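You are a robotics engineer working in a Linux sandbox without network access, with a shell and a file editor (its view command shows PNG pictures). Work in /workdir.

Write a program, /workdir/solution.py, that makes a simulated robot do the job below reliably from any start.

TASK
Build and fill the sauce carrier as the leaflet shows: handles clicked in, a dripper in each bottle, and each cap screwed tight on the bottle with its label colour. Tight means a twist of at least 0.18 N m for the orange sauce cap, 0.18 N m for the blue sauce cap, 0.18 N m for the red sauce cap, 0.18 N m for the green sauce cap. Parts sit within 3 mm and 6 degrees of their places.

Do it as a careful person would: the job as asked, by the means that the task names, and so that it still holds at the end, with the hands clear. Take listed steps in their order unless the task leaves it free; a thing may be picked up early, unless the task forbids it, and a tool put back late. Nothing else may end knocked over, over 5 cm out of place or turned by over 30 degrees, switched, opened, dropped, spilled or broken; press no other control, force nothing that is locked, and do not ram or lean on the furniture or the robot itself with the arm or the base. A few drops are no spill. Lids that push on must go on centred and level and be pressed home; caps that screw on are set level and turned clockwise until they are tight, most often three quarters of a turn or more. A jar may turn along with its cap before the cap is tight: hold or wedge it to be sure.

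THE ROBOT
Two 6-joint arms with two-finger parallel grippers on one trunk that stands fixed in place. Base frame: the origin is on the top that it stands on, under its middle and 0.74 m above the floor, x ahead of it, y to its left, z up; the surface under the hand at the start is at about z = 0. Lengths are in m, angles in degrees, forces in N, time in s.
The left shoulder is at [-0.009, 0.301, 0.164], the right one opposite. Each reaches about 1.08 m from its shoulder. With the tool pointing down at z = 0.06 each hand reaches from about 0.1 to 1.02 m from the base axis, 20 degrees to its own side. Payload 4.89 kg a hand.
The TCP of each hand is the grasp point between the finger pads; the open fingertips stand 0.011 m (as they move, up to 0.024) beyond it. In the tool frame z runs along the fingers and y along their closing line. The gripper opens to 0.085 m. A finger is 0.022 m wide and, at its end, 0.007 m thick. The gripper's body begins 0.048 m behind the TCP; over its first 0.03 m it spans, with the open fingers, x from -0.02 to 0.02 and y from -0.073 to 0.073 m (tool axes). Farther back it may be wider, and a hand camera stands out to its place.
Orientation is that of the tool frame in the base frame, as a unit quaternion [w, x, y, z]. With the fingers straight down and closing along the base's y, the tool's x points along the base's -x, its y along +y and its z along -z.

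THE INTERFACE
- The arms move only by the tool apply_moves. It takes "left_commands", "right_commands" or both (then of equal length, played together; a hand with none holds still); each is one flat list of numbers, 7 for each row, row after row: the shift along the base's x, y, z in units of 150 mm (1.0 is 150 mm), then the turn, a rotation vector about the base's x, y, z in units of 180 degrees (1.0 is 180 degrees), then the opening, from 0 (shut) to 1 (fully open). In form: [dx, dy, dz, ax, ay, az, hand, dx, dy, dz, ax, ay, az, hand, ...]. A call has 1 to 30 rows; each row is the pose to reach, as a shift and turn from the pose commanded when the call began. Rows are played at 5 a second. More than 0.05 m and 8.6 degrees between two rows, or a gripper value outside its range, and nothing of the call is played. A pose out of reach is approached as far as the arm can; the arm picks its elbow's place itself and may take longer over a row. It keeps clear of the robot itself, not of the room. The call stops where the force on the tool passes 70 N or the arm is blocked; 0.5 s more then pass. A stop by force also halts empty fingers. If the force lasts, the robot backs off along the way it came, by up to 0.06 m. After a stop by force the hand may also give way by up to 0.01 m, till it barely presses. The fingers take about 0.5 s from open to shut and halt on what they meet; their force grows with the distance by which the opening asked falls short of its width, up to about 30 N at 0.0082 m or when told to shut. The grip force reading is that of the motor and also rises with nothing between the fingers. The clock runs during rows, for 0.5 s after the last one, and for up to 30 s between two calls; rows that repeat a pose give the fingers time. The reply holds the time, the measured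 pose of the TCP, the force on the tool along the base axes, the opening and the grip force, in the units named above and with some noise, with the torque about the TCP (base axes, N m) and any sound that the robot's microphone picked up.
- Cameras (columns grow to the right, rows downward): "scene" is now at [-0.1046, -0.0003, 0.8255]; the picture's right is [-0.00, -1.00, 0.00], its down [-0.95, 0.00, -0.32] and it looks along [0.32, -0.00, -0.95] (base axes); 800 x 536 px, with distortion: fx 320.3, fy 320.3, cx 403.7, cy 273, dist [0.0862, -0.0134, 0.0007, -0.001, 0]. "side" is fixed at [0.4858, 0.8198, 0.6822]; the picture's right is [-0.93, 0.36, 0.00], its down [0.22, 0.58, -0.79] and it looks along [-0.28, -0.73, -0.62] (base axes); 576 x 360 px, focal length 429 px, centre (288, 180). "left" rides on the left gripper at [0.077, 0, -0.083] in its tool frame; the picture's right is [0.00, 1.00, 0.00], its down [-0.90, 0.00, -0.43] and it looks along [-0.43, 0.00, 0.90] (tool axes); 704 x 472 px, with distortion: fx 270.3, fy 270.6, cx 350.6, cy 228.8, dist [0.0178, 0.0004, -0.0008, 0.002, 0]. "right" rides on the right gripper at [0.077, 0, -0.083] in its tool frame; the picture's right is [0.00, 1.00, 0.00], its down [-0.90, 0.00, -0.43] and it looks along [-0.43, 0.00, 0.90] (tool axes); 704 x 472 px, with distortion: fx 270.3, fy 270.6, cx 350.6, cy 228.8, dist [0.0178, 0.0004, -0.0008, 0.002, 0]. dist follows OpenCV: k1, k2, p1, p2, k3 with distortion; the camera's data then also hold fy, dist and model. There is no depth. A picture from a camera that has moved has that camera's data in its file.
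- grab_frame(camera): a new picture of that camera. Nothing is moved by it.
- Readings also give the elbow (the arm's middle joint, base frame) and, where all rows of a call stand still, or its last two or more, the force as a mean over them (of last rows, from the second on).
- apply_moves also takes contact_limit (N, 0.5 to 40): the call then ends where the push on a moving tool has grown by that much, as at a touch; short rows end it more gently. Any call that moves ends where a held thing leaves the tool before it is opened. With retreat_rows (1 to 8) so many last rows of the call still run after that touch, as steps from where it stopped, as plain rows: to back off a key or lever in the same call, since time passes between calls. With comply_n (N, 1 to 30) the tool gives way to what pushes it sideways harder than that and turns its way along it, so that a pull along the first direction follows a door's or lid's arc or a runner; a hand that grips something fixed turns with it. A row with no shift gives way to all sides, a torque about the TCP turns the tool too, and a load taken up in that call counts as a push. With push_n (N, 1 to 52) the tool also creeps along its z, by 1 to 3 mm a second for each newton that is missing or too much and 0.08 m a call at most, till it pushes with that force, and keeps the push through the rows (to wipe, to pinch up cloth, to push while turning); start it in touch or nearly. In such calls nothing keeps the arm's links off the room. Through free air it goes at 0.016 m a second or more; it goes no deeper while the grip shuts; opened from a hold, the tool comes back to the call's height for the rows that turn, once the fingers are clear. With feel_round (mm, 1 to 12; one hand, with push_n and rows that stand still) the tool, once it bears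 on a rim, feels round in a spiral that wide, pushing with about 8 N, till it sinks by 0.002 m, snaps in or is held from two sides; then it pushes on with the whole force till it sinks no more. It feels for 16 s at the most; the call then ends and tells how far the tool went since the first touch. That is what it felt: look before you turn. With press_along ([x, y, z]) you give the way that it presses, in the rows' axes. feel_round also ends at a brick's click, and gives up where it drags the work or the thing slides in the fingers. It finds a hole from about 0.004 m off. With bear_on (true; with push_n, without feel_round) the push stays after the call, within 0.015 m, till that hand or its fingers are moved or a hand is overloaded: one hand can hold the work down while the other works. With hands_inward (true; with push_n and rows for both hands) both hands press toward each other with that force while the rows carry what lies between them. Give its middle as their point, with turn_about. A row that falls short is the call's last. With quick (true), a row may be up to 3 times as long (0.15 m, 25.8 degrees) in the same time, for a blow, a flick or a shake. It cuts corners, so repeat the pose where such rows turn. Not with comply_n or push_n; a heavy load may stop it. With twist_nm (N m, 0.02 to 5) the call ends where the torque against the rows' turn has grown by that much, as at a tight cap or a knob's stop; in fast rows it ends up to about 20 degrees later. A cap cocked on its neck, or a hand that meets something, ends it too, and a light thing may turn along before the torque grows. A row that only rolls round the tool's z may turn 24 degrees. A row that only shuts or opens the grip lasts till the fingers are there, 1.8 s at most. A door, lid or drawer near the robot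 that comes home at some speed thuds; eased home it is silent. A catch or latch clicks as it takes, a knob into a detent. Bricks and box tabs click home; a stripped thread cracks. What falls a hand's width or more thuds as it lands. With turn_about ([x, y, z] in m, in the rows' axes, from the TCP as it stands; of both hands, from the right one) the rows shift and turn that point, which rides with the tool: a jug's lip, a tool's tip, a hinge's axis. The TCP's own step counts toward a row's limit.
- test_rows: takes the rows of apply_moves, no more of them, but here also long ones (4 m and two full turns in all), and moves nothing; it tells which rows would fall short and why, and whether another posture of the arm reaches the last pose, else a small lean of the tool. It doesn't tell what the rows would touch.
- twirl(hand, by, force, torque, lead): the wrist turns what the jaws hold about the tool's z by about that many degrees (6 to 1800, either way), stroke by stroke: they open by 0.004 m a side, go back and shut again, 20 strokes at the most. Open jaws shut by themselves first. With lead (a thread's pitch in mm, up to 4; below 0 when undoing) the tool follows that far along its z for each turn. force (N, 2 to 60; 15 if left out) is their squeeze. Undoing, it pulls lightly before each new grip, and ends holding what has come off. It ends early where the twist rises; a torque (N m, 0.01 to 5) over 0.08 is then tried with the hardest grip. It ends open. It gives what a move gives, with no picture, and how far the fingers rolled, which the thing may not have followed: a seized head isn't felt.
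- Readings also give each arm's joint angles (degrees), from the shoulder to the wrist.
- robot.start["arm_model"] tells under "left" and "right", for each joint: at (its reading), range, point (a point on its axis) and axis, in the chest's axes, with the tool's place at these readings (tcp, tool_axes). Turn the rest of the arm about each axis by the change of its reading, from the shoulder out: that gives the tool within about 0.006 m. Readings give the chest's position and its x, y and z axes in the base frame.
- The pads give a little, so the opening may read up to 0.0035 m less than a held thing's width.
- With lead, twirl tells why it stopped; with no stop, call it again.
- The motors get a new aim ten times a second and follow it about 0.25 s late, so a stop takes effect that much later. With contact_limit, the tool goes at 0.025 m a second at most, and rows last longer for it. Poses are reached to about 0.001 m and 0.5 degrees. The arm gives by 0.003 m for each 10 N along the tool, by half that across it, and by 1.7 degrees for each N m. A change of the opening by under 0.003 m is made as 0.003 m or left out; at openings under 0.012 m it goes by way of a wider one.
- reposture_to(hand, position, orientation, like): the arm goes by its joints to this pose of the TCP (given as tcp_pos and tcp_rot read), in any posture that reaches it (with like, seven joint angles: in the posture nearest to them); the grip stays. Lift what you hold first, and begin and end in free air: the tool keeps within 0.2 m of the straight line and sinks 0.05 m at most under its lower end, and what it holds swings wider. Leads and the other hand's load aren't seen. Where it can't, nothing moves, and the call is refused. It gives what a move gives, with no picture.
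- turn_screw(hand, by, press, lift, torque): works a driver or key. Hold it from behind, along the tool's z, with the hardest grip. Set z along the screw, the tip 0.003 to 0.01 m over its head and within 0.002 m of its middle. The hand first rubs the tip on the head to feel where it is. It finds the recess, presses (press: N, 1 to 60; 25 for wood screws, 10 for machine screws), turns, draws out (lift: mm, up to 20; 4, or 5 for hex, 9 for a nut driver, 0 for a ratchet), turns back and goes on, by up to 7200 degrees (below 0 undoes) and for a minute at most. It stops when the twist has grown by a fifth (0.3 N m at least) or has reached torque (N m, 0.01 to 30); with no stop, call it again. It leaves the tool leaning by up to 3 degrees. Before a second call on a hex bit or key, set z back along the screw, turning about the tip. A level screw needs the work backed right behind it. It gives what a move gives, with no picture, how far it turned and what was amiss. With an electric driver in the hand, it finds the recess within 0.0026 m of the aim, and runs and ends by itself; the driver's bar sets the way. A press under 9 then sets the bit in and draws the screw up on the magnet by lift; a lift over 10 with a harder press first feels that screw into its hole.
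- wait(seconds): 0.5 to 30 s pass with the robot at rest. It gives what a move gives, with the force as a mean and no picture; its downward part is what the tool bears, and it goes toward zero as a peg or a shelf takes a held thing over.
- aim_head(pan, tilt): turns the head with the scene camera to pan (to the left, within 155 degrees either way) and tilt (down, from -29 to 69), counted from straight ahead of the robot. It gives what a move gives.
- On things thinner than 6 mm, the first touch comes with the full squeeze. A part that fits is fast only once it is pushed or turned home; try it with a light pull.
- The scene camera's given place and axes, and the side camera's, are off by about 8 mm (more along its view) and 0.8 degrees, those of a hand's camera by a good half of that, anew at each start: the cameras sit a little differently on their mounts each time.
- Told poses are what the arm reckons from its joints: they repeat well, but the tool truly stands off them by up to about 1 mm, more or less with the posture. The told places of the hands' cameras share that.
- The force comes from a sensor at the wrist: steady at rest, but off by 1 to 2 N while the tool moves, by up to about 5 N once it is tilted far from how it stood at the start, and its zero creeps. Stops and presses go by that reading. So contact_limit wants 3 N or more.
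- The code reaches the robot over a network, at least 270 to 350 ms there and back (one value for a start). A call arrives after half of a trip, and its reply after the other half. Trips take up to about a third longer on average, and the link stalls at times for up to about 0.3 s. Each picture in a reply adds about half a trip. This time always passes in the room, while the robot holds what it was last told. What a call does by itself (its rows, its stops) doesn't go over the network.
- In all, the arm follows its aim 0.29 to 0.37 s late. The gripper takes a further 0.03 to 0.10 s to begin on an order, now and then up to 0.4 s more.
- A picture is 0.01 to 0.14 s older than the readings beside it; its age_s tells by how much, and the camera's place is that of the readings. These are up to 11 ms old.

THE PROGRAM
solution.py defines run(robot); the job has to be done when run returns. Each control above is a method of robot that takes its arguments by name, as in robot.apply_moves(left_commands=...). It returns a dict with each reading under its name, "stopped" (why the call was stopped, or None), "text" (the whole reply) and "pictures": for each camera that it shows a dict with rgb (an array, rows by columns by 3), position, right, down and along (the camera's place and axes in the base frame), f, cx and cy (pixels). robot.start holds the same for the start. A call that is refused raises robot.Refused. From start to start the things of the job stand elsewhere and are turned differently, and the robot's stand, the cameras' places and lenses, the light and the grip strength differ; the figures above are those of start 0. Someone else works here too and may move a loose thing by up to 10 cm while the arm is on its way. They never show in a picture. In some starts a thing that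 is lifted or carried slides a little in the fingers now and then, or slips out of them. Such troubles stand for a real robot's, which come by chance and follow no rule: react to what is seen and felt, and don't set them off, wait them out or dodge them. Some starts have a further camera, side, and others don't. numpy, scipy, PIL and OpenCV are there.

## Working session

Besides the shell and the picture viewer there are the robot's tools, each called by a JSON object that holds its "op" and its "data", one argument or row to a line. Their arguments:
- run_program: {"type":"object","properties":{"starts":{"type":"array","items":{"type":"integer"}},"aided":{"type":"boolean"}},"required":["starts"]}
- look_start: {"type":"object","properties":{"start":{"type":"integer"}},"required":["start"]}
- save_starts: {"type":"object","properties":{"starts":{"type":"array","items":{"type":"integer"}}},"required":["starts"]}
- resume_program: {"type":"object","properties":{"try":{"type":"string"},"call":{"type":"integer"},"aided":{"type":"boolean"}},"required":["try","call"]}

Start 0 reads:
time_s: 0.0
left_tcp_pos: [0.4744, 0.0238, 0.2881]
left_tcp_rot: [0.0, -0.001, 1.0, 0.0]
left_force: [0.0, 0.0, 0.0]
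left_ft_torque: [0.0, 0.0, 0.0]
left_width: 0.0852
left_grip_force: 0.0
left_joint angles: [30.2, 9.4, 0.0, 88.5, 97.8, 90.0, 30.3]
left_elbow: [0.1159, 0.3788, 0.583]
right_tcp_pos: [0.5516, -0.512, 0.2959]
right_tcp_rot: [0.0, 0.0, 1.0, 0.0]
right_force: [0.0, 0.0, 0.0]
right_ft_torque: [0.0, 0.0, 0.0]
right_width: 0.0852
right_grip_force: 0.2
right_joint angles: [-26.2, -0.9, 0.0, 98.4, 97.5, 90.0, -26.2]
right_elbow: [0.0568, -0.4109, 0.589]
chest position: [0.0001, -0.0001, 0.1639]
chest axes: [[1.0, 0.0004, 0.0], [-0.0004, 1.0, 0.0], [0.0, 0.0, 1.0]]
head pan, tilt: [-0.3, 71.6]
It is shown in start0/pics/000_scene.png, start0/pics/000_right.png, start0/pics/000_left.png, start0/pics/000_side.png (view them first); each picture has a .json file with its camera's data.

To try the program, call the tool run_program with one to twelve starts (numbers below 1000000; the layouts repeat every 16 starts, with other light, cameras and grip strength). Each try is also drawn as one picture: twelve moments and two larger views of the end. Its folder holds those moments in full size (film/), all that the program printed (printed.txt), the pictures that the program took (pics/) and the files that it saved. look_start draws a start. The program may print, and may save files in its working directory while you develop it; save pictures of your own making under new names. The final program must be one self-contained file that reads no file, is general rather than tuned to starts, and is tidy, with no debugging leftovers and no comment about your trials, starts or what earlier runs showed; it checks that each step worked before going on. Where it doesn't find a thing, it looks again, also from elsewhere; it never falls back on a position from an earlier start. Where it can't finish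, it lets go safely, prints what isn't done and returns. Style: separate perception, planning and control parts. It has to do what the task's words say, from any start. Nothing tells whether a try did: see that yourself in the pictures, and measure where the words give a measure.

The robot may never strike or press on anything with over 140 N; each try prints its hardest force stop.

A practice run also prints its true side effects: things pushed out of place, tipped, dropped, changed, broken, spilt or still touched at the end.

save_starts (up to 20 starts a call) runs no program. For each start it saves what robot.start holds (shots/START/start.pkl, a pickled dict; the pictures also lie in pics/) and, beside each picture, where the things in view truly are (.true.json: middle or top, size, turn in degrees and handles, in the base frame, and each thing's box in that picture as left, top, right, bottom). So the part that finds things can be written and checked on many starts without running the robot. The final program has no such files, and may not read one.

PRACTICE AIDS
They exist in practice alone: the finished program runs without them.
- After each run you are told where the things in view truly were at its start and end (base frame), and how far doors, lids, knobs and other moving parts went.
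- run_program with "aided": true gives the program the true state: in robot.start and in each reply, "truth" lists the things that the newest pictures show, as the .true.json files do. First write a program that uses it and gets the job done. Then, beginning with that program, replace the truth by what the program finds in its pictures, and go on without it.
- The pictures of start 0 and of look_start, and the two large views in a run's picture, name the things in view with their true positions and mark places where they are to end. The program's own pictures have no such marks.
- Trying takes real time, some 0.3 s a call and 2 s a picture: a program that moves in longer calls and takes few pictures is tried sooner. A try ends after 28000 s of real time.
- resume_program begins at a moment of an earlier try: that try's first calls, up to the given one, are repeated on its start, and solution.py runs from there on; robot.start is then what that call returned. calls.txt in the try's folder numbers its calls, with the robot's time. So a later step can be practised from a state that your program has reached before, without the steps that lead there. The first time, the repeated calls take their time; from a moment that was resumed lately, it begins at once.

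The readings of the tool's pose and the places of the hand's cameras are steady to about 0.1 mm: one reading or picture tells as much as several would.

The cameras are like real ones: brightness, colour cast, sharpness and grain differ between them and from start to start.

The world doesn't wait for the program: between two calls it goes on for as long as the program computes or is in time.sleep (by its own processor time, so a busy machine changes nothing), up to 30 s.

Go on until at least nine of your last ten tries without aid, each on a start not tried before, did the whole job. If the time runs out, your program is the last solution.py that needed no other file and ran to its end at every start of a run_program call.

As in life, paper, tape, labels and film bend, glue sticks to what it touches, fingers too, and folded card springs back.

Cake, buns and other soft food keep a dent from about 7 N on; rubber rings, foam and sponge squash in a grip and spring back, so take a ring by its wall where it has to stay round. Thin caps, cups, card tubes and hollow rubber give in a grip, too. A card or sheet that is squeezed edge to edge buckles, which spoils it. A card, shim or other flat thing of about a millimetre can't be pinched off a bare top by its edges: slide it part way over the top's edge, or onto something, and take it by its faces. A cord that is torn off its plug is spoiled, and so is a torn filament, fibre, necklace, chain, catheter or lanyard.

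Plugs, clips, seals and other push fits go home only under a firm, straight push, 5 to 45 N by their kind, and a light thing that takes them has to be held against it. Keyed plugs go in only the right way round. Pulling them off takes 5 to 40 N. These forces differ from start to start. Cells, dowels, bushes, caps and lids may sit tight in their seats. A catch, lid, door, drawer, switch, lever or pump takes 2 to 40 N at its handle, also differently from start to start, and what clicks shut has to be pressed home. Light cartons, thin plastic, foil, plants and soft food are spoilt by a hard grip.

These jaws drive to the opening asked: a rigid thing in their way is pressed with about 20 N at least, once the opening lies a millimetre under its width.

```bash
cd /workdir; ls -laR . | head -50; nproc; free -g; python3 -c "import cv2, scipy, numpy; print(cv2.__version__, scipy.__version__, numpy.__version__)"; for f in start0/pics/*.json; do echo $f; cat $f; echo; done
```

```text
.:
total 16
drwxr-xr-x  4 agent agent 4096 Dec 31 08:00 .
drwxr-xr-x 22 root  root  4096 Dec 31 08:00 ..
drwxr-xr-x  2 agent agent 4096 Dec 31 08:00 pics
drwxr-xr-x  3 agent agent 4096 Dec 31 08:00 start0

./pics:
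total 8
drwxr-xr-x 2 agent agent 4096 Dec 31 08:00 .
drwxr-xr-x 4 agent agent 4096 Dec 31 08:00 ..

./start0:
total 12
drwxr-xr-x 3 agent agent 4096 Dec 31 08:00 .
drwxr-xr-x 4 agent agent 4096 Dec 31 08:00 ..
drwxr-xr-x 2 agent agent 4096 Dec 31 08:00 pics

./start0/pics:
total 1940
drwxr-xr-x 2 agent agent   4096 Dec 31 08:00 .
drwxr-xr-x 3 agent agent   4096 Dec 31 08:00 ..
-rw-r--r-- 1 agent agent    273 Jan  1  1970 000_left.json
-rw-r--r-- 1 agent agent 522217 Jan  1  1970 000_left.png
-rw-r--r-- 1 agent agent    275 Jan  1  1970 000_right.json
-rw-r--r-- 1 agent agent 360125 Jan  1  1970 000_right.png
-rw-r--r-- 1 agent agent    275 Jan  1  1970 000_scene.json
-rw-r--r-- 1 agent agent 697461 Jan  1  1970 000_scene.png
-rw-r--r-- 1 agent agent    197 Jan  1  1970 000_side.json
-rw-r--r-- 1 agent agent 372775 Jan  1  1970 000_side.png
2
               total        used        free      shared  buff/cache   available
Mem:               3           0           3           0           0           3
Swap:              0           0           0
4.12.0 1.16.1 2.3.5
start0/pics/000_left.json
{"position": [0.3981, 0.0251, 0.3705], "right": [-0.0015, 1.0, -0.0005], "down": [0.9026, 0.0015, 0.4303], "along": [0.4303, 0.0001, -0.9026], "f": 270.3, "cx": 350.6, "cy": 228.8, "fy": 270.6, "dist": [0.0178, 0.0004, -0.0008, 0.002, 0], "model": "radial", "age_s": 0.044}
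start0/pics/000_right.json
{"position": [0.4751, -0.5116, 0.3787], "right": [-0.0008, 1.0, -0.0011], "down": [0.9026, 0.0012, 0.4307], "along": [0.4307, -0.0006, -0.9026], "f": 270.3, "cx": 350.6, "cy": 228.8, "fy": 270.6, "dist": [0.0178, 0.0004, -0.0008, 0.002, 0], "model": "radial", "age_s": 0.031}
start0/pics/000_scene.json
{"position": [-0.1046, -0.0003, 0.8255], "right": [-0.0047, -1.0, 0.0], "down": [-0.949, 0.0044, -0.3151], "along": [0.3151, -0.0015, -0.9491], "f": 320.3, "cx": 403.7, "cy": 273.0, "fy": 320.3, "dist": [0.0862, -0.0134, 0.0007, -0.001, 0], "model": "radial", "age_s": 0.042}
start0/pics/000_side.json
{"position": [0.4858, 0.8198, 0.6822], "right": [-0.9341, 0.3569, 0.0], "down": [0.2205, 0.577, -0.7865], "along": [-0.2807, -0.7347, -0.6176], "f": 429.0, "cx": 288.0, "cy": 180.0, "age_s": 0.022}
```

View /workdir/start0/pics/000_scene.png

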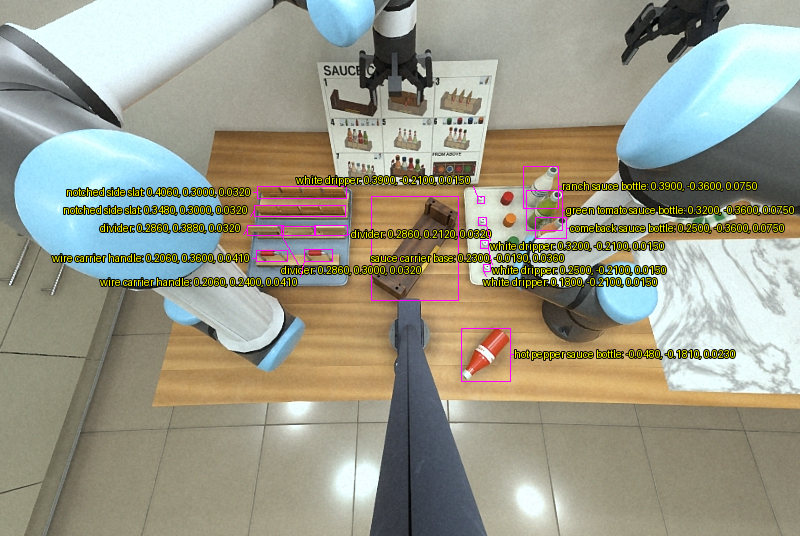

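View /workdir/start0/pics/000_right.png

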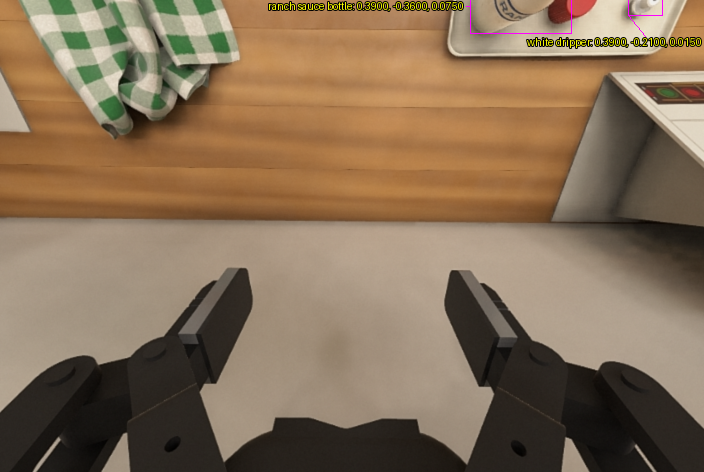

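View /workdir/start0/pics/000_left.png

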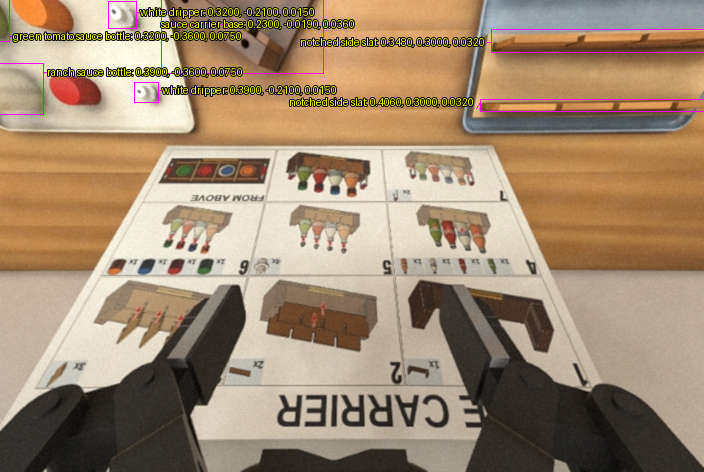

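View /workdir/start0/pics/000_side.png

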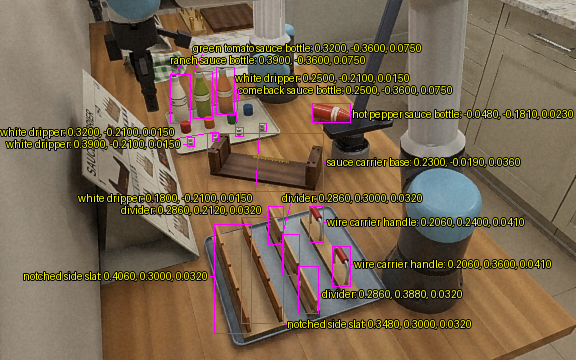

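{"op": "save_starts", "data": {
  "starts": [0,1,2,3,4,5,6,7,8,9,10,11,12,13,14,15]
}}

```text
shots/0: start.pkl, pics/000_scene.true.json, pics/000_right.true.json, pics/000_left.true.json, pics/000_side.true.json
shots/1: start.pkl, pics/000_scene.true.json, pics/000_right.true.json, pics/000_left.true.json, pics/000_side.true.json
shots/2: start.pkl, pics/000_scene.true.json, pics/000_right.true.json, pics/000_left.true.json, pics/000_side.true.json
shots/3: start.pkl, pics/000_scene.true.json, pics/000_right.true.json, pics/000_left.true.json, pics/000_side.true.json
shots/4: start.pkl, pics/000_scene.true.json, pics/000_right.true.json, pics/000_left.true.json, pics/000_side.true.json
shots/5: start.pkl, pics/000_scene.true.json, pics/000_right.true.json, pics/000_left.true.json, pics/000_side.true.json
shots/6: start.pkl, pics/000_scene.true.json, pics/000_right.true.json, pics/000_left.true.json, pics/000_side.true.json
shots/7: start.pkl, pics/000_scene.true.json, pics/000_right.true.json, pics/000_left.true.json, pics/000_side.true.json
shots/8: start.pkl, pics/000_scene.true.json, pics/000_right.true.json, pics/000_left.true.json, pics/000_side.true.json
shots/9: start.pkl, pics/000_scene.true.json, pics/000_right.true.json, pics/000_left.true.json, pics/000_side.true.json
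shots/10: start.pkl, pics/000_scene.true.json, pics/000_right.true.json, pics/000_left.true.json, pics/000_side.true.json
shots/11: start.pkl, pics/000_scene.true.json, pics/000_right.true.json, pics/000_left.true.json, pics/000_side.true.json
shots/12: start.pkl, pics/000_scene.true.json, pics/000_right.true.json, pics/000_left.true.json, pics/000_side.true.json
shots/13: start.pkl, pics/000_scene.true.json, pics/000_right.true.json, pics/000_left.true.json, pics/000_side.true.json
shots/14: start.pkl, pics/000_scene.true.json, pics/000_right.true.json, pics/000_left.true.json, pics/000_side.true.json
shots/15: start.pkl, pics/000_scene.true.json, pics/000_right.true.json, pics/000_left.true.json, pics/000_side.true.json
```

```bash
cd /workdir; ls shots/0 shots/0/pics; for c in scene side left; do cat shots/0/pics/000_$c.true.json; echo; done; python3 -c "
import pickle
s=pickle.load(open('shots/0/start.pkl','rb'))
for k,v in s.items():
    if k=='pictures':
        for c,p in v.items(): print(c,{a:(b if a!='rgb' else b.shape) for a,b in p.items()})
    else: print(k,repr(v))
"
```

```text
shots/0:
pics
start.pkl

shots/0/pics:
000_left.json
000_left.png
000_left.true.json
000_right.json
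000_right.png
000_right.true.json
000_scene.json
000_scene.png
000_scene.true.json
000_side.json
000_side.png
000_side.true.json
{"time_s": 0.0, "things": [{"name": "sauce carrier base", "centre": [0.23, -0.019, 0.036], "size": [0.274, 0.096, 0.072], "yaw": -34.0, "tilt": 0, "foot_top_z": [0.0, 0.072], "box": [371, 196, 458, 300]}, {"name": "notched side slat", "centre": [0.406, 0.3, 0.032], "size": [0.236, 0.006, 0.055], "yaw": -90.0, "tilt": 0, "foot_top_z": [0.004, 0.059], "box": [257, 186, 346, 198]}, {"name": "notched side slat", "centre": [0.348, 0.3, 0.032], "size": [0.236, 0.006, 0.055], "yaw": -90.0, "tilt": 0, "foot_top_z": [0.004, 0.059], "box": [254, 205, 345, 216]}, {"name": "divider", "centre": [0.286, 0.388, 0.032], "size": [0.08, 0.005, 0.056], "yaw": -90.0, "tilt": 0, "foot_top_z": [0.004, 0.06], "box": [247, 225, 283, 235]}, {"name": "divider", "centre": [0.286, 0.3, 0.032], "size": [0.08, 0.005, 0.056], "yaw": -90.0, "tilt": 0, "foot_top_z": [0.004, 0.06], "box": [281, 226, 315, 235]}, {"name": "divider", "centre": [0.286, 0.212, 0.032], "size": [0.08, 0.005, 0.056], "yaw": -90.0, "tilt": 0, "foot_top_z": [0.004, 0.06], "box": [314, 225, 347, 235]}, {"name": "comeback sauce bottle", "centre": [0.25, -0.36, 0.075], "size": [0.046, 0.046, 0.142], "yaw": -90.0, "tilt": 0, "foot_top_z": [0.004, 0.146], "box": [535, 217, 566, 238]}, {"name": "white dripper", "centre": [0.39, -0.21, 0.015], "size": [0.02, 0.02, 0.022], "yaw": -90.0, "tilt": 0, "foot_top_z": [0.004, 0.026], "box": [477, 196, 484, 203]}, {"name": "ranch sauce bottle", "centre": [0.39, -0.36, 0.075], "size": [0.046, 0.046, 0.142], "yaw": -90.0, "tilt": 0, "foot_top_z": [0.004, 0.146], "box": [523, 166, 558, 208]}, {"name": "white dripper", "centre": [0.32, -0.21, 0.015], "size": [0.02, 0.02, 0.022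], "yaw": -90.0, "tilt": 0, "foot_top_z": [0.004, 0.026], "box": [478, 217, 486, 225]}, {"name": "hot pepper sauce bottle", "centre": [-0.048, -0.181, 0.023], "size": [0.046, 0.046, 0.142], "yaw": 44.0, "tilt": 90, "foot_top_z": [-0.004, 0.049], "box": [461, 328, 510, 381]}, {"name": "white dripper", "centre": [0.25, -0.21, 0.015], "size": [0.02, 0.02, 0.022], "yaw": -90.0, "tilt": 0, "foot_top_z": [0.004, 0.026], "box": [480, 240, 488, 248]}, {"name": "green tomato sauce bottle", "centre": [0.32, -0.36, 0.075], "size": [0.046, 0.046, 0.142], "yaw": -90.0, "tilt": 0, "foot_top_z": [0.004, 0.146], "box": [526, 190, 562, 230]}, {"name": "white dripper", "centre": [0.18, -0.21, 0.015], "size": [0.02, 0.02, 0.022], "yaw": -90.0, "tilt": 0, "foot_top_z": [0.004, 0.026], "box": [483, 264, 490, 271]}, {"name": "wire carrier handle", "centre": [0.206, 0.36, 0.041], "size": [0.015, 0.063, 0.074], "yaw": 0.0, "tilt": 0, "foot_top_z": [0.004, 0.078], "box": [256, 250, 287, 261]}, {"name": "wire carrier handle", "centre": [0.206, 0.24, 0.041], "size": [0.015, 0.063, 0.074], "yaw": 0.0, "tilt": 0, "foot_top_z": [0.004, 0.078], "box": [304, 249, 332, 261]}]}
{"time_s": 0.0, "things": [{"name": "sauce carrier base", "centre": [0.23, -0.019, 0.036], "size": [0.274, 0.096, 0.072], "yaw": -34.0, "tilt": 0, "foot_top_z": [0.0, 0.072], "box": [207, 133, 323, 191]}, {"name": "notched side slat", "centre": [0.406, 0.3, 0.032], "size": [0.236, 0.006, 0.055], "yaw": -90.0, "tilt": 0, "foot_top_z": [0.004, 0.059], "box": [214, 224, 251, 333]}, {"name": "notched side slat", "centre": [0.348, 0.3, 0.032], "size": [0.236, 0.006, 0.055], "yaw": -90.0, "tilt": 0, "foot_top_z": [0.004, 0.059], "box": [241, 217, 283, 323]}, {"name": "divider", "centre": [0.286, 0.388, 0.032], "size": [0.08, 0.005, 0.056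], "yaw": -90.0, "tilt": 0, "foot_top_z": [0.004, 0.06], "box": [298, 266, 318, 313]}, {"name": "divider", "centre": [0.286, 0.3, 0.032], "size": [0.08, 0.005, 0.056], "yaw": -90.0, "tilt": 0, "foot_top_z": [0.004, 0.06], "box": [282, 234, 299, 275]}, {"name": "divider", "centre": [0.286, 0.212, 0.032], "size": [0.08, 0.005, 0.056], "yaw": -90.0, "tilt": 0, "foot_top_z": [0.004, 0.06], "box": [268, 206, 283, 244]}, {"name": "comeback sauce bottle", "centre": [0.25, -0.36, 0.075], "size": [0.046, 0.046, 0.142], "yaw": -90.0, "tilt": 0, "foot_top_z": [0.004, 0.146], "box": [216, 67, 234, 114]}, {"name": "white dripper", "centre": [0.39, -0.21, 0.015], "size": [0.02, 0.02, 0.022], "yaw": -90.0, "tilt": 0, "foot_top_z": [0.004, 0.026], "box": [187, 137, 194, 146]}, {"name": "ranch sauce bottle", "centre": [0.39, -0.36, 0.075], "size": [0.046, 0.046, 0.142], "yaw": -90.0, "tilt": 0, "foot_top_z": [0.004, 0.146], "box": [170, 74, 190, 123]}, {"name": "white dripper", "centre": [0.32, -0.21, 0.015], "size": [0.02, 0.02, 0.022], "yaw": -90.0, "tilt": 0, "foot_top_z": [0.004, 0.026], "box": [212, 132, 218, 141]}, {"name": "hot pepper sauce bottle", "centre": [-0.048, -0.181, 0.023], "size": [0.046, 0.046, 0.142], "yaw": 44.0, "tilt": 90, "foot_top_z": [-0.004, 0.049], "box": [312, 103, 350, 122]}, {"name": "white dripper", "centre": [0.25, -0.21, 0.015], "size": [0.02, 0.02, 0.022], "yaw": -90.0, "tilt": 0, "foot_top_z": [0.004, 0.026], "box": [235, 127, 243, 136]}, {"name": "green tomato sauce bottle", "centre": [0.32, -0.36, 0.075], "size": [0.046, 0.046, 0.142], "yaw": -90.0, "tilt": 0, "foot_top_z": [0.004, 0.146], "box": [193, 71, 212, 118]}, {"name": "white dripper", "centre": [0.18, -0.21, 0.015], "size": [0.02, 0.02, 0.022], "yaw": -90.0, "tilt": 0, "foot_top_z": [0.004,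 0.026], "box": [259, 123, 266, 131]}, {"name": "wire carrier handle", "centre": [0.206, 0.36, 0.041], "size": [0.015, 0.063, 0.074], "yaw": 0.0, "tilt": 0, "foot_top_z": [0.004, 0.078], "box": [332, 246, 350, 286]}, {"name": "wire carrier handle", "centre": [0.206, 0.24, 0.041], "size": [0.015, 0.063, 0.074], "yaw": 0.0, "tilt": 0, "foot_top_z": [0.004, 0.078], "box": [309, 206, 323, 242]}]}
{"time_s": 0.0, "things": [{"name": "sauce carrier base", "centre": [0.23, -0.019, 0.036], "size": [0.274, 0.096, 0.072], "yaw": -34.0, "tilt": 0, "foot_top_z": [0.0, 0.072], "box": [161, -19, 323, 73]}, {"name": "notched side slat", "centre": [0.406, 0.3, 0.032], "size": [0.236, 0.006, 0.055], "yaw": -90.0, "tilt": 0, "foot_top_z": [0.004, 0.059], "box": [480, 99, 727, 111]}, {"name": "notched side slat", "centre": [0.348, 0.3, 0.032], "size": [0.236, 0.006, 0.055], "yaw": -90.0, "tilt": 0, "foot_top_z": [0.004, 0.059], "box": [491, 29, 729, 52]}, {"name": "divider", "centre": [0.286, 0.388, 0.032], "size": [0.08, 0.005, 0.056], "yaw": -90.0, "tilt": 0, "foot_top_z": [0.004, 0.06]}, {"name": "divider", "centre": [0.286, 0.3, 0.032], "size": [0.08, 0.005, 0.056], "yaw": -90.0, "tilt": 0, "foot_top_z": [0.004, 0.06]}, {"name": "divider", "centre": [0.286, 0.212, 0.032], "size": [0.08, 0.005, 0.056], "yaw": -90.0, "tilt": 0, "foot_top_z": [0.004, 0.06]}, {"name": "comeback sauce bottle", "centre": [0.25, -0.36, 0.075], "size": [0.046, 0.046, 0.142], "yaw": -90.0, "tilt": 0, "foot_top_z": [0.004, 0.146]}, {"name": "white dripper", "centre": [0.39, -0.21, 0.015], "size": [0.02, 0.02, 0.022], "yaw": -90.0, "tilt": 0, "foot_top_z": [0.004, 0.026], "box": [134, 82, 158, 102]}, {"name": "ranch sauce bottle", "centre": [0.39, -0.36, 0.075], "size": [0.046, 0.046, 0.142], "yaw": -90.0, "tilt":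 0, "foot_top_z": [0.004, 0.146], "box": [-21, 63, 43, 114]}, {"name": "white dripper", "centre": [0.32, -0.21, 0.015], "size": [0.02, 0.02, 0.022], "yaw": -90.0, "tilt": 0, "foot_top_z": [0.004, 0.026], "box": [108, 1, 136, 28]}, {"name": "hot pepper sauce bottle", "centre": [-0.048, -0.181, 0.023], "size": [0.046, 0.046, 0.142], "yaw": 44.0, "tilt": 90, "foot_top_z": [-0.004, 0.049]}, {"name": "white dripper", "centre": [0.25, -0.21, 0.015], "size": [0.02, 0.02, 0.022], "yaw": -90.0, "tilt": 0, "foot_top_z": [0.004, 0.026]}, {"name": "green tomato sauce bottle", "centre": [0.32, -0.36, 0.075], "size": [0.046, 0.046, 0.142], "yaw": -90.0, "tilt": 0, "foot_top_z": [0.004, 0.146], "box": [-23, -13, 9, 41]}, {"name": "white dripper", "centre": [0.18, -0.21, 0.015], "size": [0.02, 0.02, 0.022], "yaw": -90.0, "tilt": 0, "foot_top_z": [0.004, 0.026]}, {"name": "wire carrier handle", "centre": [0.206, 0.36, 0.041], "size": [0.015, 0.063, 0.074], "yaw": 0.0, "tilt": 0, "foot_top_z": [0.004, 0.078]}, {"name": "wire carrier handle", "centre": [0.206, 0.24, 0.041], "size": [0.015, 0.063, 0.074], "yaw": 0.0, "tilt": 0, "foot_top_z": [0.004, 0.078]}]}
stopped None
text 'time_s: 0.0\nleft_tcp_pos: [0.4744, 0.0238, 0.2881]\nleft_tcp_rot: [0.0, -0.001, 1.0, 0.0]\nleft_force: [0.0, 0.0, 0.0]\nleft_ft_torque: [0.0, 0.0, 0.0]\nleft_width: 0.0852\nleft_grip_force: 0.0\nleft_joint angles: [30.2, 9.4, 0.0, 88.5, 97.8, 90.0, 30.3]\nleft_elbow: [0.1159, 0.3788, 0.583]\nright_tcp_pos: [0.5516, -0.512, 0.2959]\nright_tcp_rot: [0.0, 0.0, 1.0, 0.0]\nright_force: [0.0, 0.0, 0.0]\nright_ft_torque: [0.0, 0.0, 0.0]\nright_width: 0.0852\nright_grip_force: 0.2\nright_joint angles: [-26.2, -0.9, 0.0, 98.4, 97.5, 90.0, -26.2]\nright_elbow: [0.0568, -0.4109, 0.589]\nchest position: [0.0001, -0.0001, 0.1639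]\nchest axes: [[1.0, 0.0004, 0.0], [-0.0004, 1.0, 0.0], [0.0, 0.0, 1.0]]\nhead pan, tilt: [-0.3, 71.6]'
time_s 0.0
left_tcp_pos [0.4744, 0.0238, 0.2881]
left_tcp_rot [0.0, -0.001, 1.0, 0.0]
left_force [0.0, 0.0, 0.0]
left_ft_torque [0.0, 0.0, 0.0]
left_width 0.0852
left_grip_force 0.0
left_joint angles [30.2, 9.4, 0.0, 88.5, 97.8, 90.0, 30.3]
left_elbow [0.1159, 0.3788, 0.583]
right_tcp_pos [0.5516, -0.512, 0.2959]
right_tcp_rot [0.0, 0.0, 1.0, 0.0]
right_force [0.0, 0.0, 0.0]
right_ft_torque [0.0, 0.0, 0.0]
right_width 0.0852
right_grip_force 0.2
right_joint angles [-26.2, -0.9, 0.0, 98.4, 97.5, 90.0, -26.2]
right_elbow [0.0568, -0.4109, 0.589]
chest position [0.0001, -0.0001, 0.1639]
chest axes [[1.0, 0.0004, 0.0], [-0.0004, 1.0, 0.0], [0.0, 0.0, 1.0]]
head pan, tilt [-0.3, 71.6]
scene {'position': array([-1.046e-01, -3.000e-04,  8.255e-01]), 'right': array([-0.0047, -1.    ,  0.    ]), 'down': array([-0.949 ,  0.0044, -0.3151]), 'along': array([ 0.3151, -0.0015, -0.9491]), 'f': 320.3, 'cx': 403.7, 'cy': 273.0, 'fy': 320.3, 'dist': array([ 0.0862, -0.0134,  0.0007, -0.001 ,  0.    ]), 'model': 'radial', 'age_s': 0.042, 'rgb': (536, 800, 3)}
right {'position': array([ 0.4751, -0.5116,  0.3787]), 'right': array([-8.0e-04,  1.0e+00, -1.1e-03]), 'down': array([0.9026, 0.0012, 0.4307]), 'along': array([ 4.307e-01, -6.000e-04, -9.026e-01]), 'f': 270.3, 'cx': 350.6, 'cy': 228.8, 'fy': 270.6, 'dist': array([ 0.0178,  0.0004, -0.0008,  0.002 ,  0.    ]), 'model': 'radial', 'age_s': 0.031, 'rgb': (472, 704, 3)}
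left {'position': array([0.3981, 0.0251, 0.3705]), 'right': array([-1.5e-03,  1.0e+00, -5.0e-04]), 'down': array([0.9026, 0.0015, 0.4303]), 'along': array([ 4.303e-01,  1.000e-04, -9.026e-01]), 'f': 270.3, 'cx': 350.6, 'cy': 228.8, 'fy': 270.6, 'dist': array([ 0.0178,  0.0004, -0.0008,  0.002 ,  0.    ]), 'model': 'radial', 'age_s': 0.044, 'rgb': (472, 704, 3)}
side {'position': array([0.4858, 0.8198, 0.6822]), 'right': array([-0.9341,  0.3569,  0.    ]), 'down': array([ 0.2205,  0.577 , -0.7865]), 'along': array([-0.2807, -0.7347, -0.6176]), 'f': 429.0, 'cx': 288.0, 'cy': 180.0, 'age_s': 0.022, 'rgb': (360, 576, 3)}
arm_model {'left': {'at': [30.22, 9.36, 0.0, 88.45, 97.81, 89.98, 30.26], 'range': [[-170.0, 170.0], [-95.0, 112.0], [0.0, 0.0], [2.0, 164.0], [-66.0, 273.0], [-170.0, 170.0], [-175.0, 175.0]], 'point': [[0.06, 0.42, 0.0], [-0.0095, 0.3008, 0.0], [-0.0095, 0.3008, 0.0], [0.1162, 0.3791, 0.4194], [0.4518, 0.1837, 0.3661], [0.3879, 0.0739, 0.3661], [0.4743, 0.0236, 0.266]], 'axis': [[0.0, 0.0, -1.0], [0.5033, 0.8641, 0.0], [0.0, 0.0, 0.0], [0.5033, 0.8641, 0.0], [-0.5033, -0.8641, 0.0], [0.8641, -0.5033, -0.0002], [0.0003, 0.0002, 1.0]], 'slides': [False, False, False, False, False, False, False], 'tcp': [0.4742, 0.0236, 0.124], 'tool_axes': [[-1.0, -0.0007, 0.0003], [-0.0007, 1.0, -0.0002], [-0.0003, -0.0002, -1.0]]}, 'right': {'at': [-26.16, -0.94, 0.0, 98.41, 97.5, 90.03, -26.16], 'range': [[-170.0, 170.0], [-95.0, 112.0], [0.0, 0.0], [2.0, 164.0], [-66.0, 273.0], [-170.0, 170.0], [-175.0, 175.0]], 'point': [[0.06, -0.42, 0.0], [0.1208, -0.2961, 0.0], [0.1208, -0.2961, 0.0], [0.0568, -0.4106, 0.425], [0.4057, -0.582, 0.374], [0.4617, -0.468, 0.374], [0.5514, -0.5122, 0.2741]], 'axis': [[0.0, 0.0, 1.0], [0.4409, 0.8975, 0.0], [0.0, 0.0, 0.0], [0.4409, 0.8975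, 0.0], [-0.4409, -0.8975, 0.0], [-0.8975, 0.4409, -0.0006], [0.0003, -0.0007, -1.0]], 'slides': [False, False, False, False, False, False, False], 'tcp': [0.5515, -0.5123, 0.1321], 'tool_axes': [[-1.0, 0.0, -0.0003], [0.0, 1.0, -0.0007], [0.0003, -0.0007, -1.0]]}}
```

```bash
cd /workdir; python3 -c "
import json,glob,pickle
for s in range(16):
    seen={}
    for f in glob.glob(f'shots/{s}/pics/*.true.json'):
        for t in json.load(open(f))['things']:
            seen[(t['name'],tuple(t['centre']))]=t
    st=pickle.load(open(f'shots/{s}/start.pkl','rb'))
    print('== start',s, st['left_tcp_pos'],st['right_tcp_pos'],st['chest position'],st['head pan, tilt'],list(st['pictures']))
    for k in sorted(seen):
        t=seen[k]; print('  ',t['name'],t['centre'],t['size'],t['yaw'],t['tilt'],{a:b for a,b in t.items() if a not in ('name','centre','size','yaw','tilt','box','foot_top_z')} or '')
" > truth16.txt; head -60 truth16.txt; grep -E '==|base|90$|90 $' truth16.txt
python3 -c "
from PIL import Image
ims=[Image.open(f'shots/{s}/pics/000_scene.png').crop((130,40,730,440)) for s in range(16)]
for k in range(2):
    W=Image.new('RGB',(1800,1200))
    for i in range(9):
        j=k*9+i
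        if j<16: W.paste(ims[j],((i%3)*600,(i//3)*400))
    W.save(f'pics/m{k}.png')
"
```

```text
== start 0 [0.4744, 0.0238, 0.2881] [0.5516, -0.512, 0.2959] [0.0001, -0.0001, 0.1639] [-0.3, 71.6] ['scene', 'right', 'left', 'side']
   comeback sauce bottle [0.25, -0.36, 0.075] [0.046, 0.046, 0.142] -90.0 0 
   divider [0.286, 0.212, 0.032] [0.08, 0.005, 0.056] -90.0 0 
   divider [0.286, 0.3, 0.032] [0.08, 0.005, 0.056] -90.0 0 
   divider [0.286, 0.388, 0.032] [0.08, 0.005, 0.056] -90.0 0 
   green tomato sauce bottle [0.32, -0.36, 0.075] [0.046, 0.046, 0.142] -90.0 0 
   hot pepper sauce bottle [-0.048, -0.181, 0.023] [0.046, 0.046, 0.142] 44.0 90 
   notched side slat [0.348, 0.3, 0.032] [0.236, 0.006, 0.055] -90.0 0 
   notched side slat [0.406, 0.3, 0.032] [0.236, 0.006, 0.055] -90.0 0 
   ranch sauce bottle [0.39, -0.36, 0.075] [0.046, 0.046, 0.142] -90.0 0 
   sauce carrier base [0.23, -0.019, 0.036] [0.274, 0.096, 0.072] -34.0 0 
   white dripper [0.18, -0.21, 0.015] [0.02, 0.02, 0.022] -90.0 0 
   white dripper [0.25, -0.21, 0.015] [0.02, 0.02, 0.022] -90.0 0 
   white dripper [0.32, -0.21, 0.015] [0.02, 0.02, 0.022] -90.0 0 
   white dripper [0.39, -0.21, 0.015] [0.02, 0.02, 0.022] -90.0 0 
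   wire carrier handle [0.206, 0.24, 0.041] [0.015, 0.063, 0.074] 0.0 0 
   wire carrier handle [0.206, 0.36, 0.041] [0.015, 0.063, 0.074] 0.0 0 
== start 1 [0.5191, 0.2125, 0.2734] [0.6104, -0.222, 0.3166] [0.0, -0.0001, 0.1642] [8.7, 62.8] ['scene', 'right', 'left', 'side']
   comeback sauce bottle [0.3, -0.21, 0.075] [0.046, 0.046, 0.142] -90.0 0 
   divider [0.335, 0.362, 0.032] [0.08, 0.005, 0.056] -90.0 0 
   divider [0.335, 0.45, 0.032] [0.08, 0.005, 0.056] -90.0 0 
   divider [0.335, 0.538, 0.032] [0.08, 0.005, 0.056] -90.0 0 
   green tomato sauce bottle [0.37, -0.21, 0.075] [0.046, 0.046, 0.142] -90.0 0 
   hot pepper sauce bottle [0.218, -0.157, 0.075] [0.046, 0.046, 0.142] -117.0 0 
   notched side slat [0.397, 0.45, 0.032] [0.236, 0.006, 0.055] -90.0 0 
   notched side slat [0.455, 0.45, 0.032] [0.236, 0.006, 0.055] -90.0 0 
   ranch sauce bottle [0.44, -0.21, 0.075] [0.046, 0.046, 0.142] -90.0 0 
   sauce carrier base [0.343, 0.135, 0.036] [0.274, 0.096, 0.072] -131.0 0 
   white dripper [0.23, -0.06, 0.015] [0.02, 0.02, 0.022] -90.0 0 
   white dripper [0.3, -0.06, 0.015] [0.02, 0.02, 0.022] -90.0 0 
   white dripper [0.37, -0.06, 0.015] [0.02, 0.02, 0.022] -90.0 0 
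   white dripper [0.44, -0.06, 0.015] [0.02, 0.02, 0.022] -90.0 0 
   wire carrier handle [0.255, 0.39, 0.041] [0.015, 0.063, 0.074] 0.0 0 
   wire carrier handle [0.255, 0.51, 0.041] [0.015, 0.063, 0.074] 0.0 0 
== start 2 [0.2075, 0.9175, 0.2946] [0.5136, -0.2823, 0.2719] [0.0001, -0.0001, 0.1641] [39.1, 59.5] ['scene', 'right', 'left', 'side']
   comeback sauce bottle [0.251, 0.24, 0.075] [0.046, 0.046, 0.142] -90.0 0 
   divider [0.285, 0.812, 0.032] [0.08, 0.005, 0.056] -90.0 0 
   divider [0.285, 0.9, 0.032] [0.08, 0.005, 0.056] -90.0 0 
   divider [0.285, 0.988, 0.032] [0.08, 0.005, 0.056] -90.0 0 
   green tomato sauce bottle [0.321, 0.24, 0.075] [0.046, 0.046, 0.142] -90.0 0 
   hot pepper sauce bottle [0.039, 0.13, 0.023] [0.046, 0.046, 0.142] 169.0 90 
   notched side slat [0.347, 0.9, 0.032] [0.236, 0.006, 0.055] -90.0 0 
   notched side slat [0.405, 0.9, 0.032] [0.236, 0.006, 0.055] -90.0 0 
   ranch sauce bottle [0.391, 0.239, 0.075] [0.046, 0.046, 0.142] -90.0 0 
   sauce carrier base [0.309, 0.59, 0.036] [0.274, 0.096, 0.072] -91.0 0 
   white dripper [0.181, 0.39, 0.015] [0.02, 0.02, 0.022] -90.0 0 
   white dripper [0.251, 0.39, 0.015] [0.02, 0.02, 0.022] -90.0 0 
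   white dripper [0.321, 0.39, 0.015] [0.02, 0.02, 0.022] -90.0 0 
   white dripper [0.391, 0.389, 0.015] [0.02, 0.02, 0.022] -90.0 0 
   wire carrier handle [0.205, 0.84, 0.041] [0.015, 0.063, 0.074] 0.0 0 
   wire carrier handle [0.205, 0.96, 0.041] [0.015, 0.063, 0.074] 0.0 0 
== start 3 [0.5064, 0.2414, 0.2842] [0.5388, -0.154, 0.3238] [0.0001, -0.0001, 0.1639] [18.1, 65.4] ['scene', 'right', 'left', 'side']
   comeback sauce bottle [0.3, -0.21, 0.075] [0.046, 0.046, 0.142] -90.0 0 
   divider [0.335, 0.362, 0.032] [0.08, 0.005, 0.056] -90.0 0 
   divider [0.335, 0.45, 0.032] [0.08, 0.005, 0.056] -90.0 0 
   divider [0.335, 0.538, 0.032] [0.08, 0.005, 0.056] -90.0 0 
   green tomato sauce bottle [0.37, -0.21, 0.075] [0.046, 0.046, 0.142] -90.0 0 
   hot pepper sauce bottle [0.091, -0.132, 0.071] [0.046, 0.046, 0.142] 27.0 0 
   notched side slat [0.397, 0.45, 0.032] [0.236, 0.006, 0.055] -90.0 0 
   notched side slat [0.455, 0.45, 0.032] [0.236, 0.006, 0.055] -90.0 0 
== start 0 [0.4744, 0.0238, 0.2881] [0.5516, -0.512, 0.2959] [0.0001, -0.0001, 0.1639] [-0.3, 71.6] ['scene', 'right', 'left', 'side']
   hot pepper sauce bottle [-0.048, -0.181, 0.023] [0.046, 0.046, 0.142] 44.0 90 
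   sauce carrier base [0.23, -0.019, 0.036] [0.274, 0.096, 0.072] -34.0 0 
== start 1 [0.5191, 0.2125, 0.2734] [0.6104, -0.222, 0.3166] [0.0, -0.0001, 0.1642] [8.7, 62.8] ['scene', 'right', 'left', 'side']
   sauce carrier base [0.343, 0.135, 0.036] [0.274, 0.096, 0.072] -131.0 0 
== start 2 [0.2075, 0.9175, 0.2946] [0.5136, -0.2823, 0.2719] [0.0001, -0.0001, 0.1641] [39.1, 59.5] ['scene', 'right', 'left', 'side']
   hot pepper sauce bottle [0.039, 0.13, 0.023] [0.046, 0.046, 0.142] 169.0 90 
   sauce carrier base [0.309, 0.59, 0.036] [0.274, 0.096, 0.072] -91.0 0 
== start 3 [0.5064, 0.2414, 0.2842] [0.5388, -0.154, 0.3238] [0.0001, -0.0001, 0.1639] [18.1, 65.4] ['scene', 'right', 'left', 'side']
   sauce carrier base [0.332, 0.142, 0.036] [0.274, 0.096, 0.072] -84.0 0 
== start 4 [0.5609, -0.0088, 0.3414] [0.5719, -0.5381, 0.3323] [-0.0001, -0.0001, 0.164] [5.2, 62.4] ['scene', 'right', 'left', 'side']
   hot pepper sauce bottle [0.369, -0.212, 0.027] [0.046, 0.046, 0.142] 108.0 90 
   sauce carrier base [0.237, 0.013, 0.036] [0.274, 0.096, 0.072] 163.0 0 
== start 5 [0.5664, 0.226, 0.3014] [0.5417, -0.1496, 0.3462] [-0.0, 0.0001, 0.1639] [12.5, 65.5] ['scene', 'right', 'left', 'side']
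   sauce carrier base [0.32, 0.119, 0.036] [0.274, 0.096, 0.072] -20.0 0 
== start 6 [0.4349, 0.4595, 0.3083] [0.4728, 0.0319, 0.2914] [0.0002, 0.0001, 0.164] [40.2, 55.7] ['scene', 'right', 'left', 'side']
   sauce carrier base [0.304, 0.518, 0.036] [0.274, 0.096, 0.072] -158.0 0 
== start 7 [0.5076, 0.2386, 0.3401] [0.6003, -0.23, 0.2778] [-0.0001, -0.0001, 0.1639] [20.1, 66.1] ['scene', 'right', 'left', 'side']
   sauce carrier base [0.312, 0.162, 0.036] [0.274, 0.096, 0.072] -180.0 0 
== start 8 [0.4187, 0.8419, 0.3076] [0.3882, 0.0153, 0.3429] [-0.0001, -0.0001, 0.1641] [25.7, 64.5] ['scene', 'right', 'left', 'side']
   sauce carrier base [0.348, 0.253, 0.036] [0.274, 0.096, 0.072] -131.0 0 
== start 9 [0.3504, 0.8941, 0.3338] [0.3859, 0.0414, 0.3099] [0.0, 0.0, 0.164] [49.6, 59.9] ['scene', 'right', 'left', 'side']
   sauce carrier base [0.309, 0.582, 0.036] [0.274, 0.096, 0.072] 18.0 0 
== start 10 [0.3498, 0.8963, 0.2977] [0.4737, 0.0292, 0.2614] [-0.0001, -0.0001, 0.164] [29.8, 65.1] ['scene', 'right', 'left', 'side']
   sauce carrier base [0.333, 0.497, 0.036] [0.274, 0.096, 0.072] -111.0 0 
== start 11 [0.6206, 0.3975, 0.3629] [0.5463, -0.1289, 0.3435] [-0.0, 0.0, 0.164] [15.9, 63.6] ['scene', 'right', 'left', 'side']
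   sauce carrier base [0.332, 0.155, 0.036] [0.274, 0.096, 0.072] -91.0 0 
== start 12 [0.3497, 0.9, 0.2592] [0.4743, 0.007, 0.3381] [-0.0, -0.0001, 0.164] [31.7, 62.6] ['scene', 'right', 'left', 'side']
   sauce carrier base [0.331, 0.283, 0.036] [0.274, 0.096, 0.072] 178.0 0 
== start 13 [0.6255, 0.3115, 0.3494] [0.5254, -0.1959, 0.3323] [-0.0002, 0.0, 0.164] [21.4, 63.3] ['scene', 'right', 'left', 'side']
   sauce carrier base [0.316, 0.139, 0.036] [0.274, 0.096, 0.072] 163.0 0 
== start 14 [0.4846, 0.2835, 0.3561] [0.4663, -0.092, 0.3599] [-0.0002, 0.0001, 0.1638] [18.8, 63.7] ['scene', 'right', 'left', 'side']
   sauce carrier base [0.319, 0.186, 0.036] [0.274, 0.096, 0.072] -156.0 0 
== start 15 [0.2759, 0.898, 0.2951] [0.5607, -0.0163, 0.3288] [-0.0001, 0.0001, 0.1641] [23.4, 65.9] ['scene', 'right', 'left', 'side']
   sauce carrier base [0.306, 0.252, 0.036] [0.274, 0.096, 0.072] -24.0 0 
```

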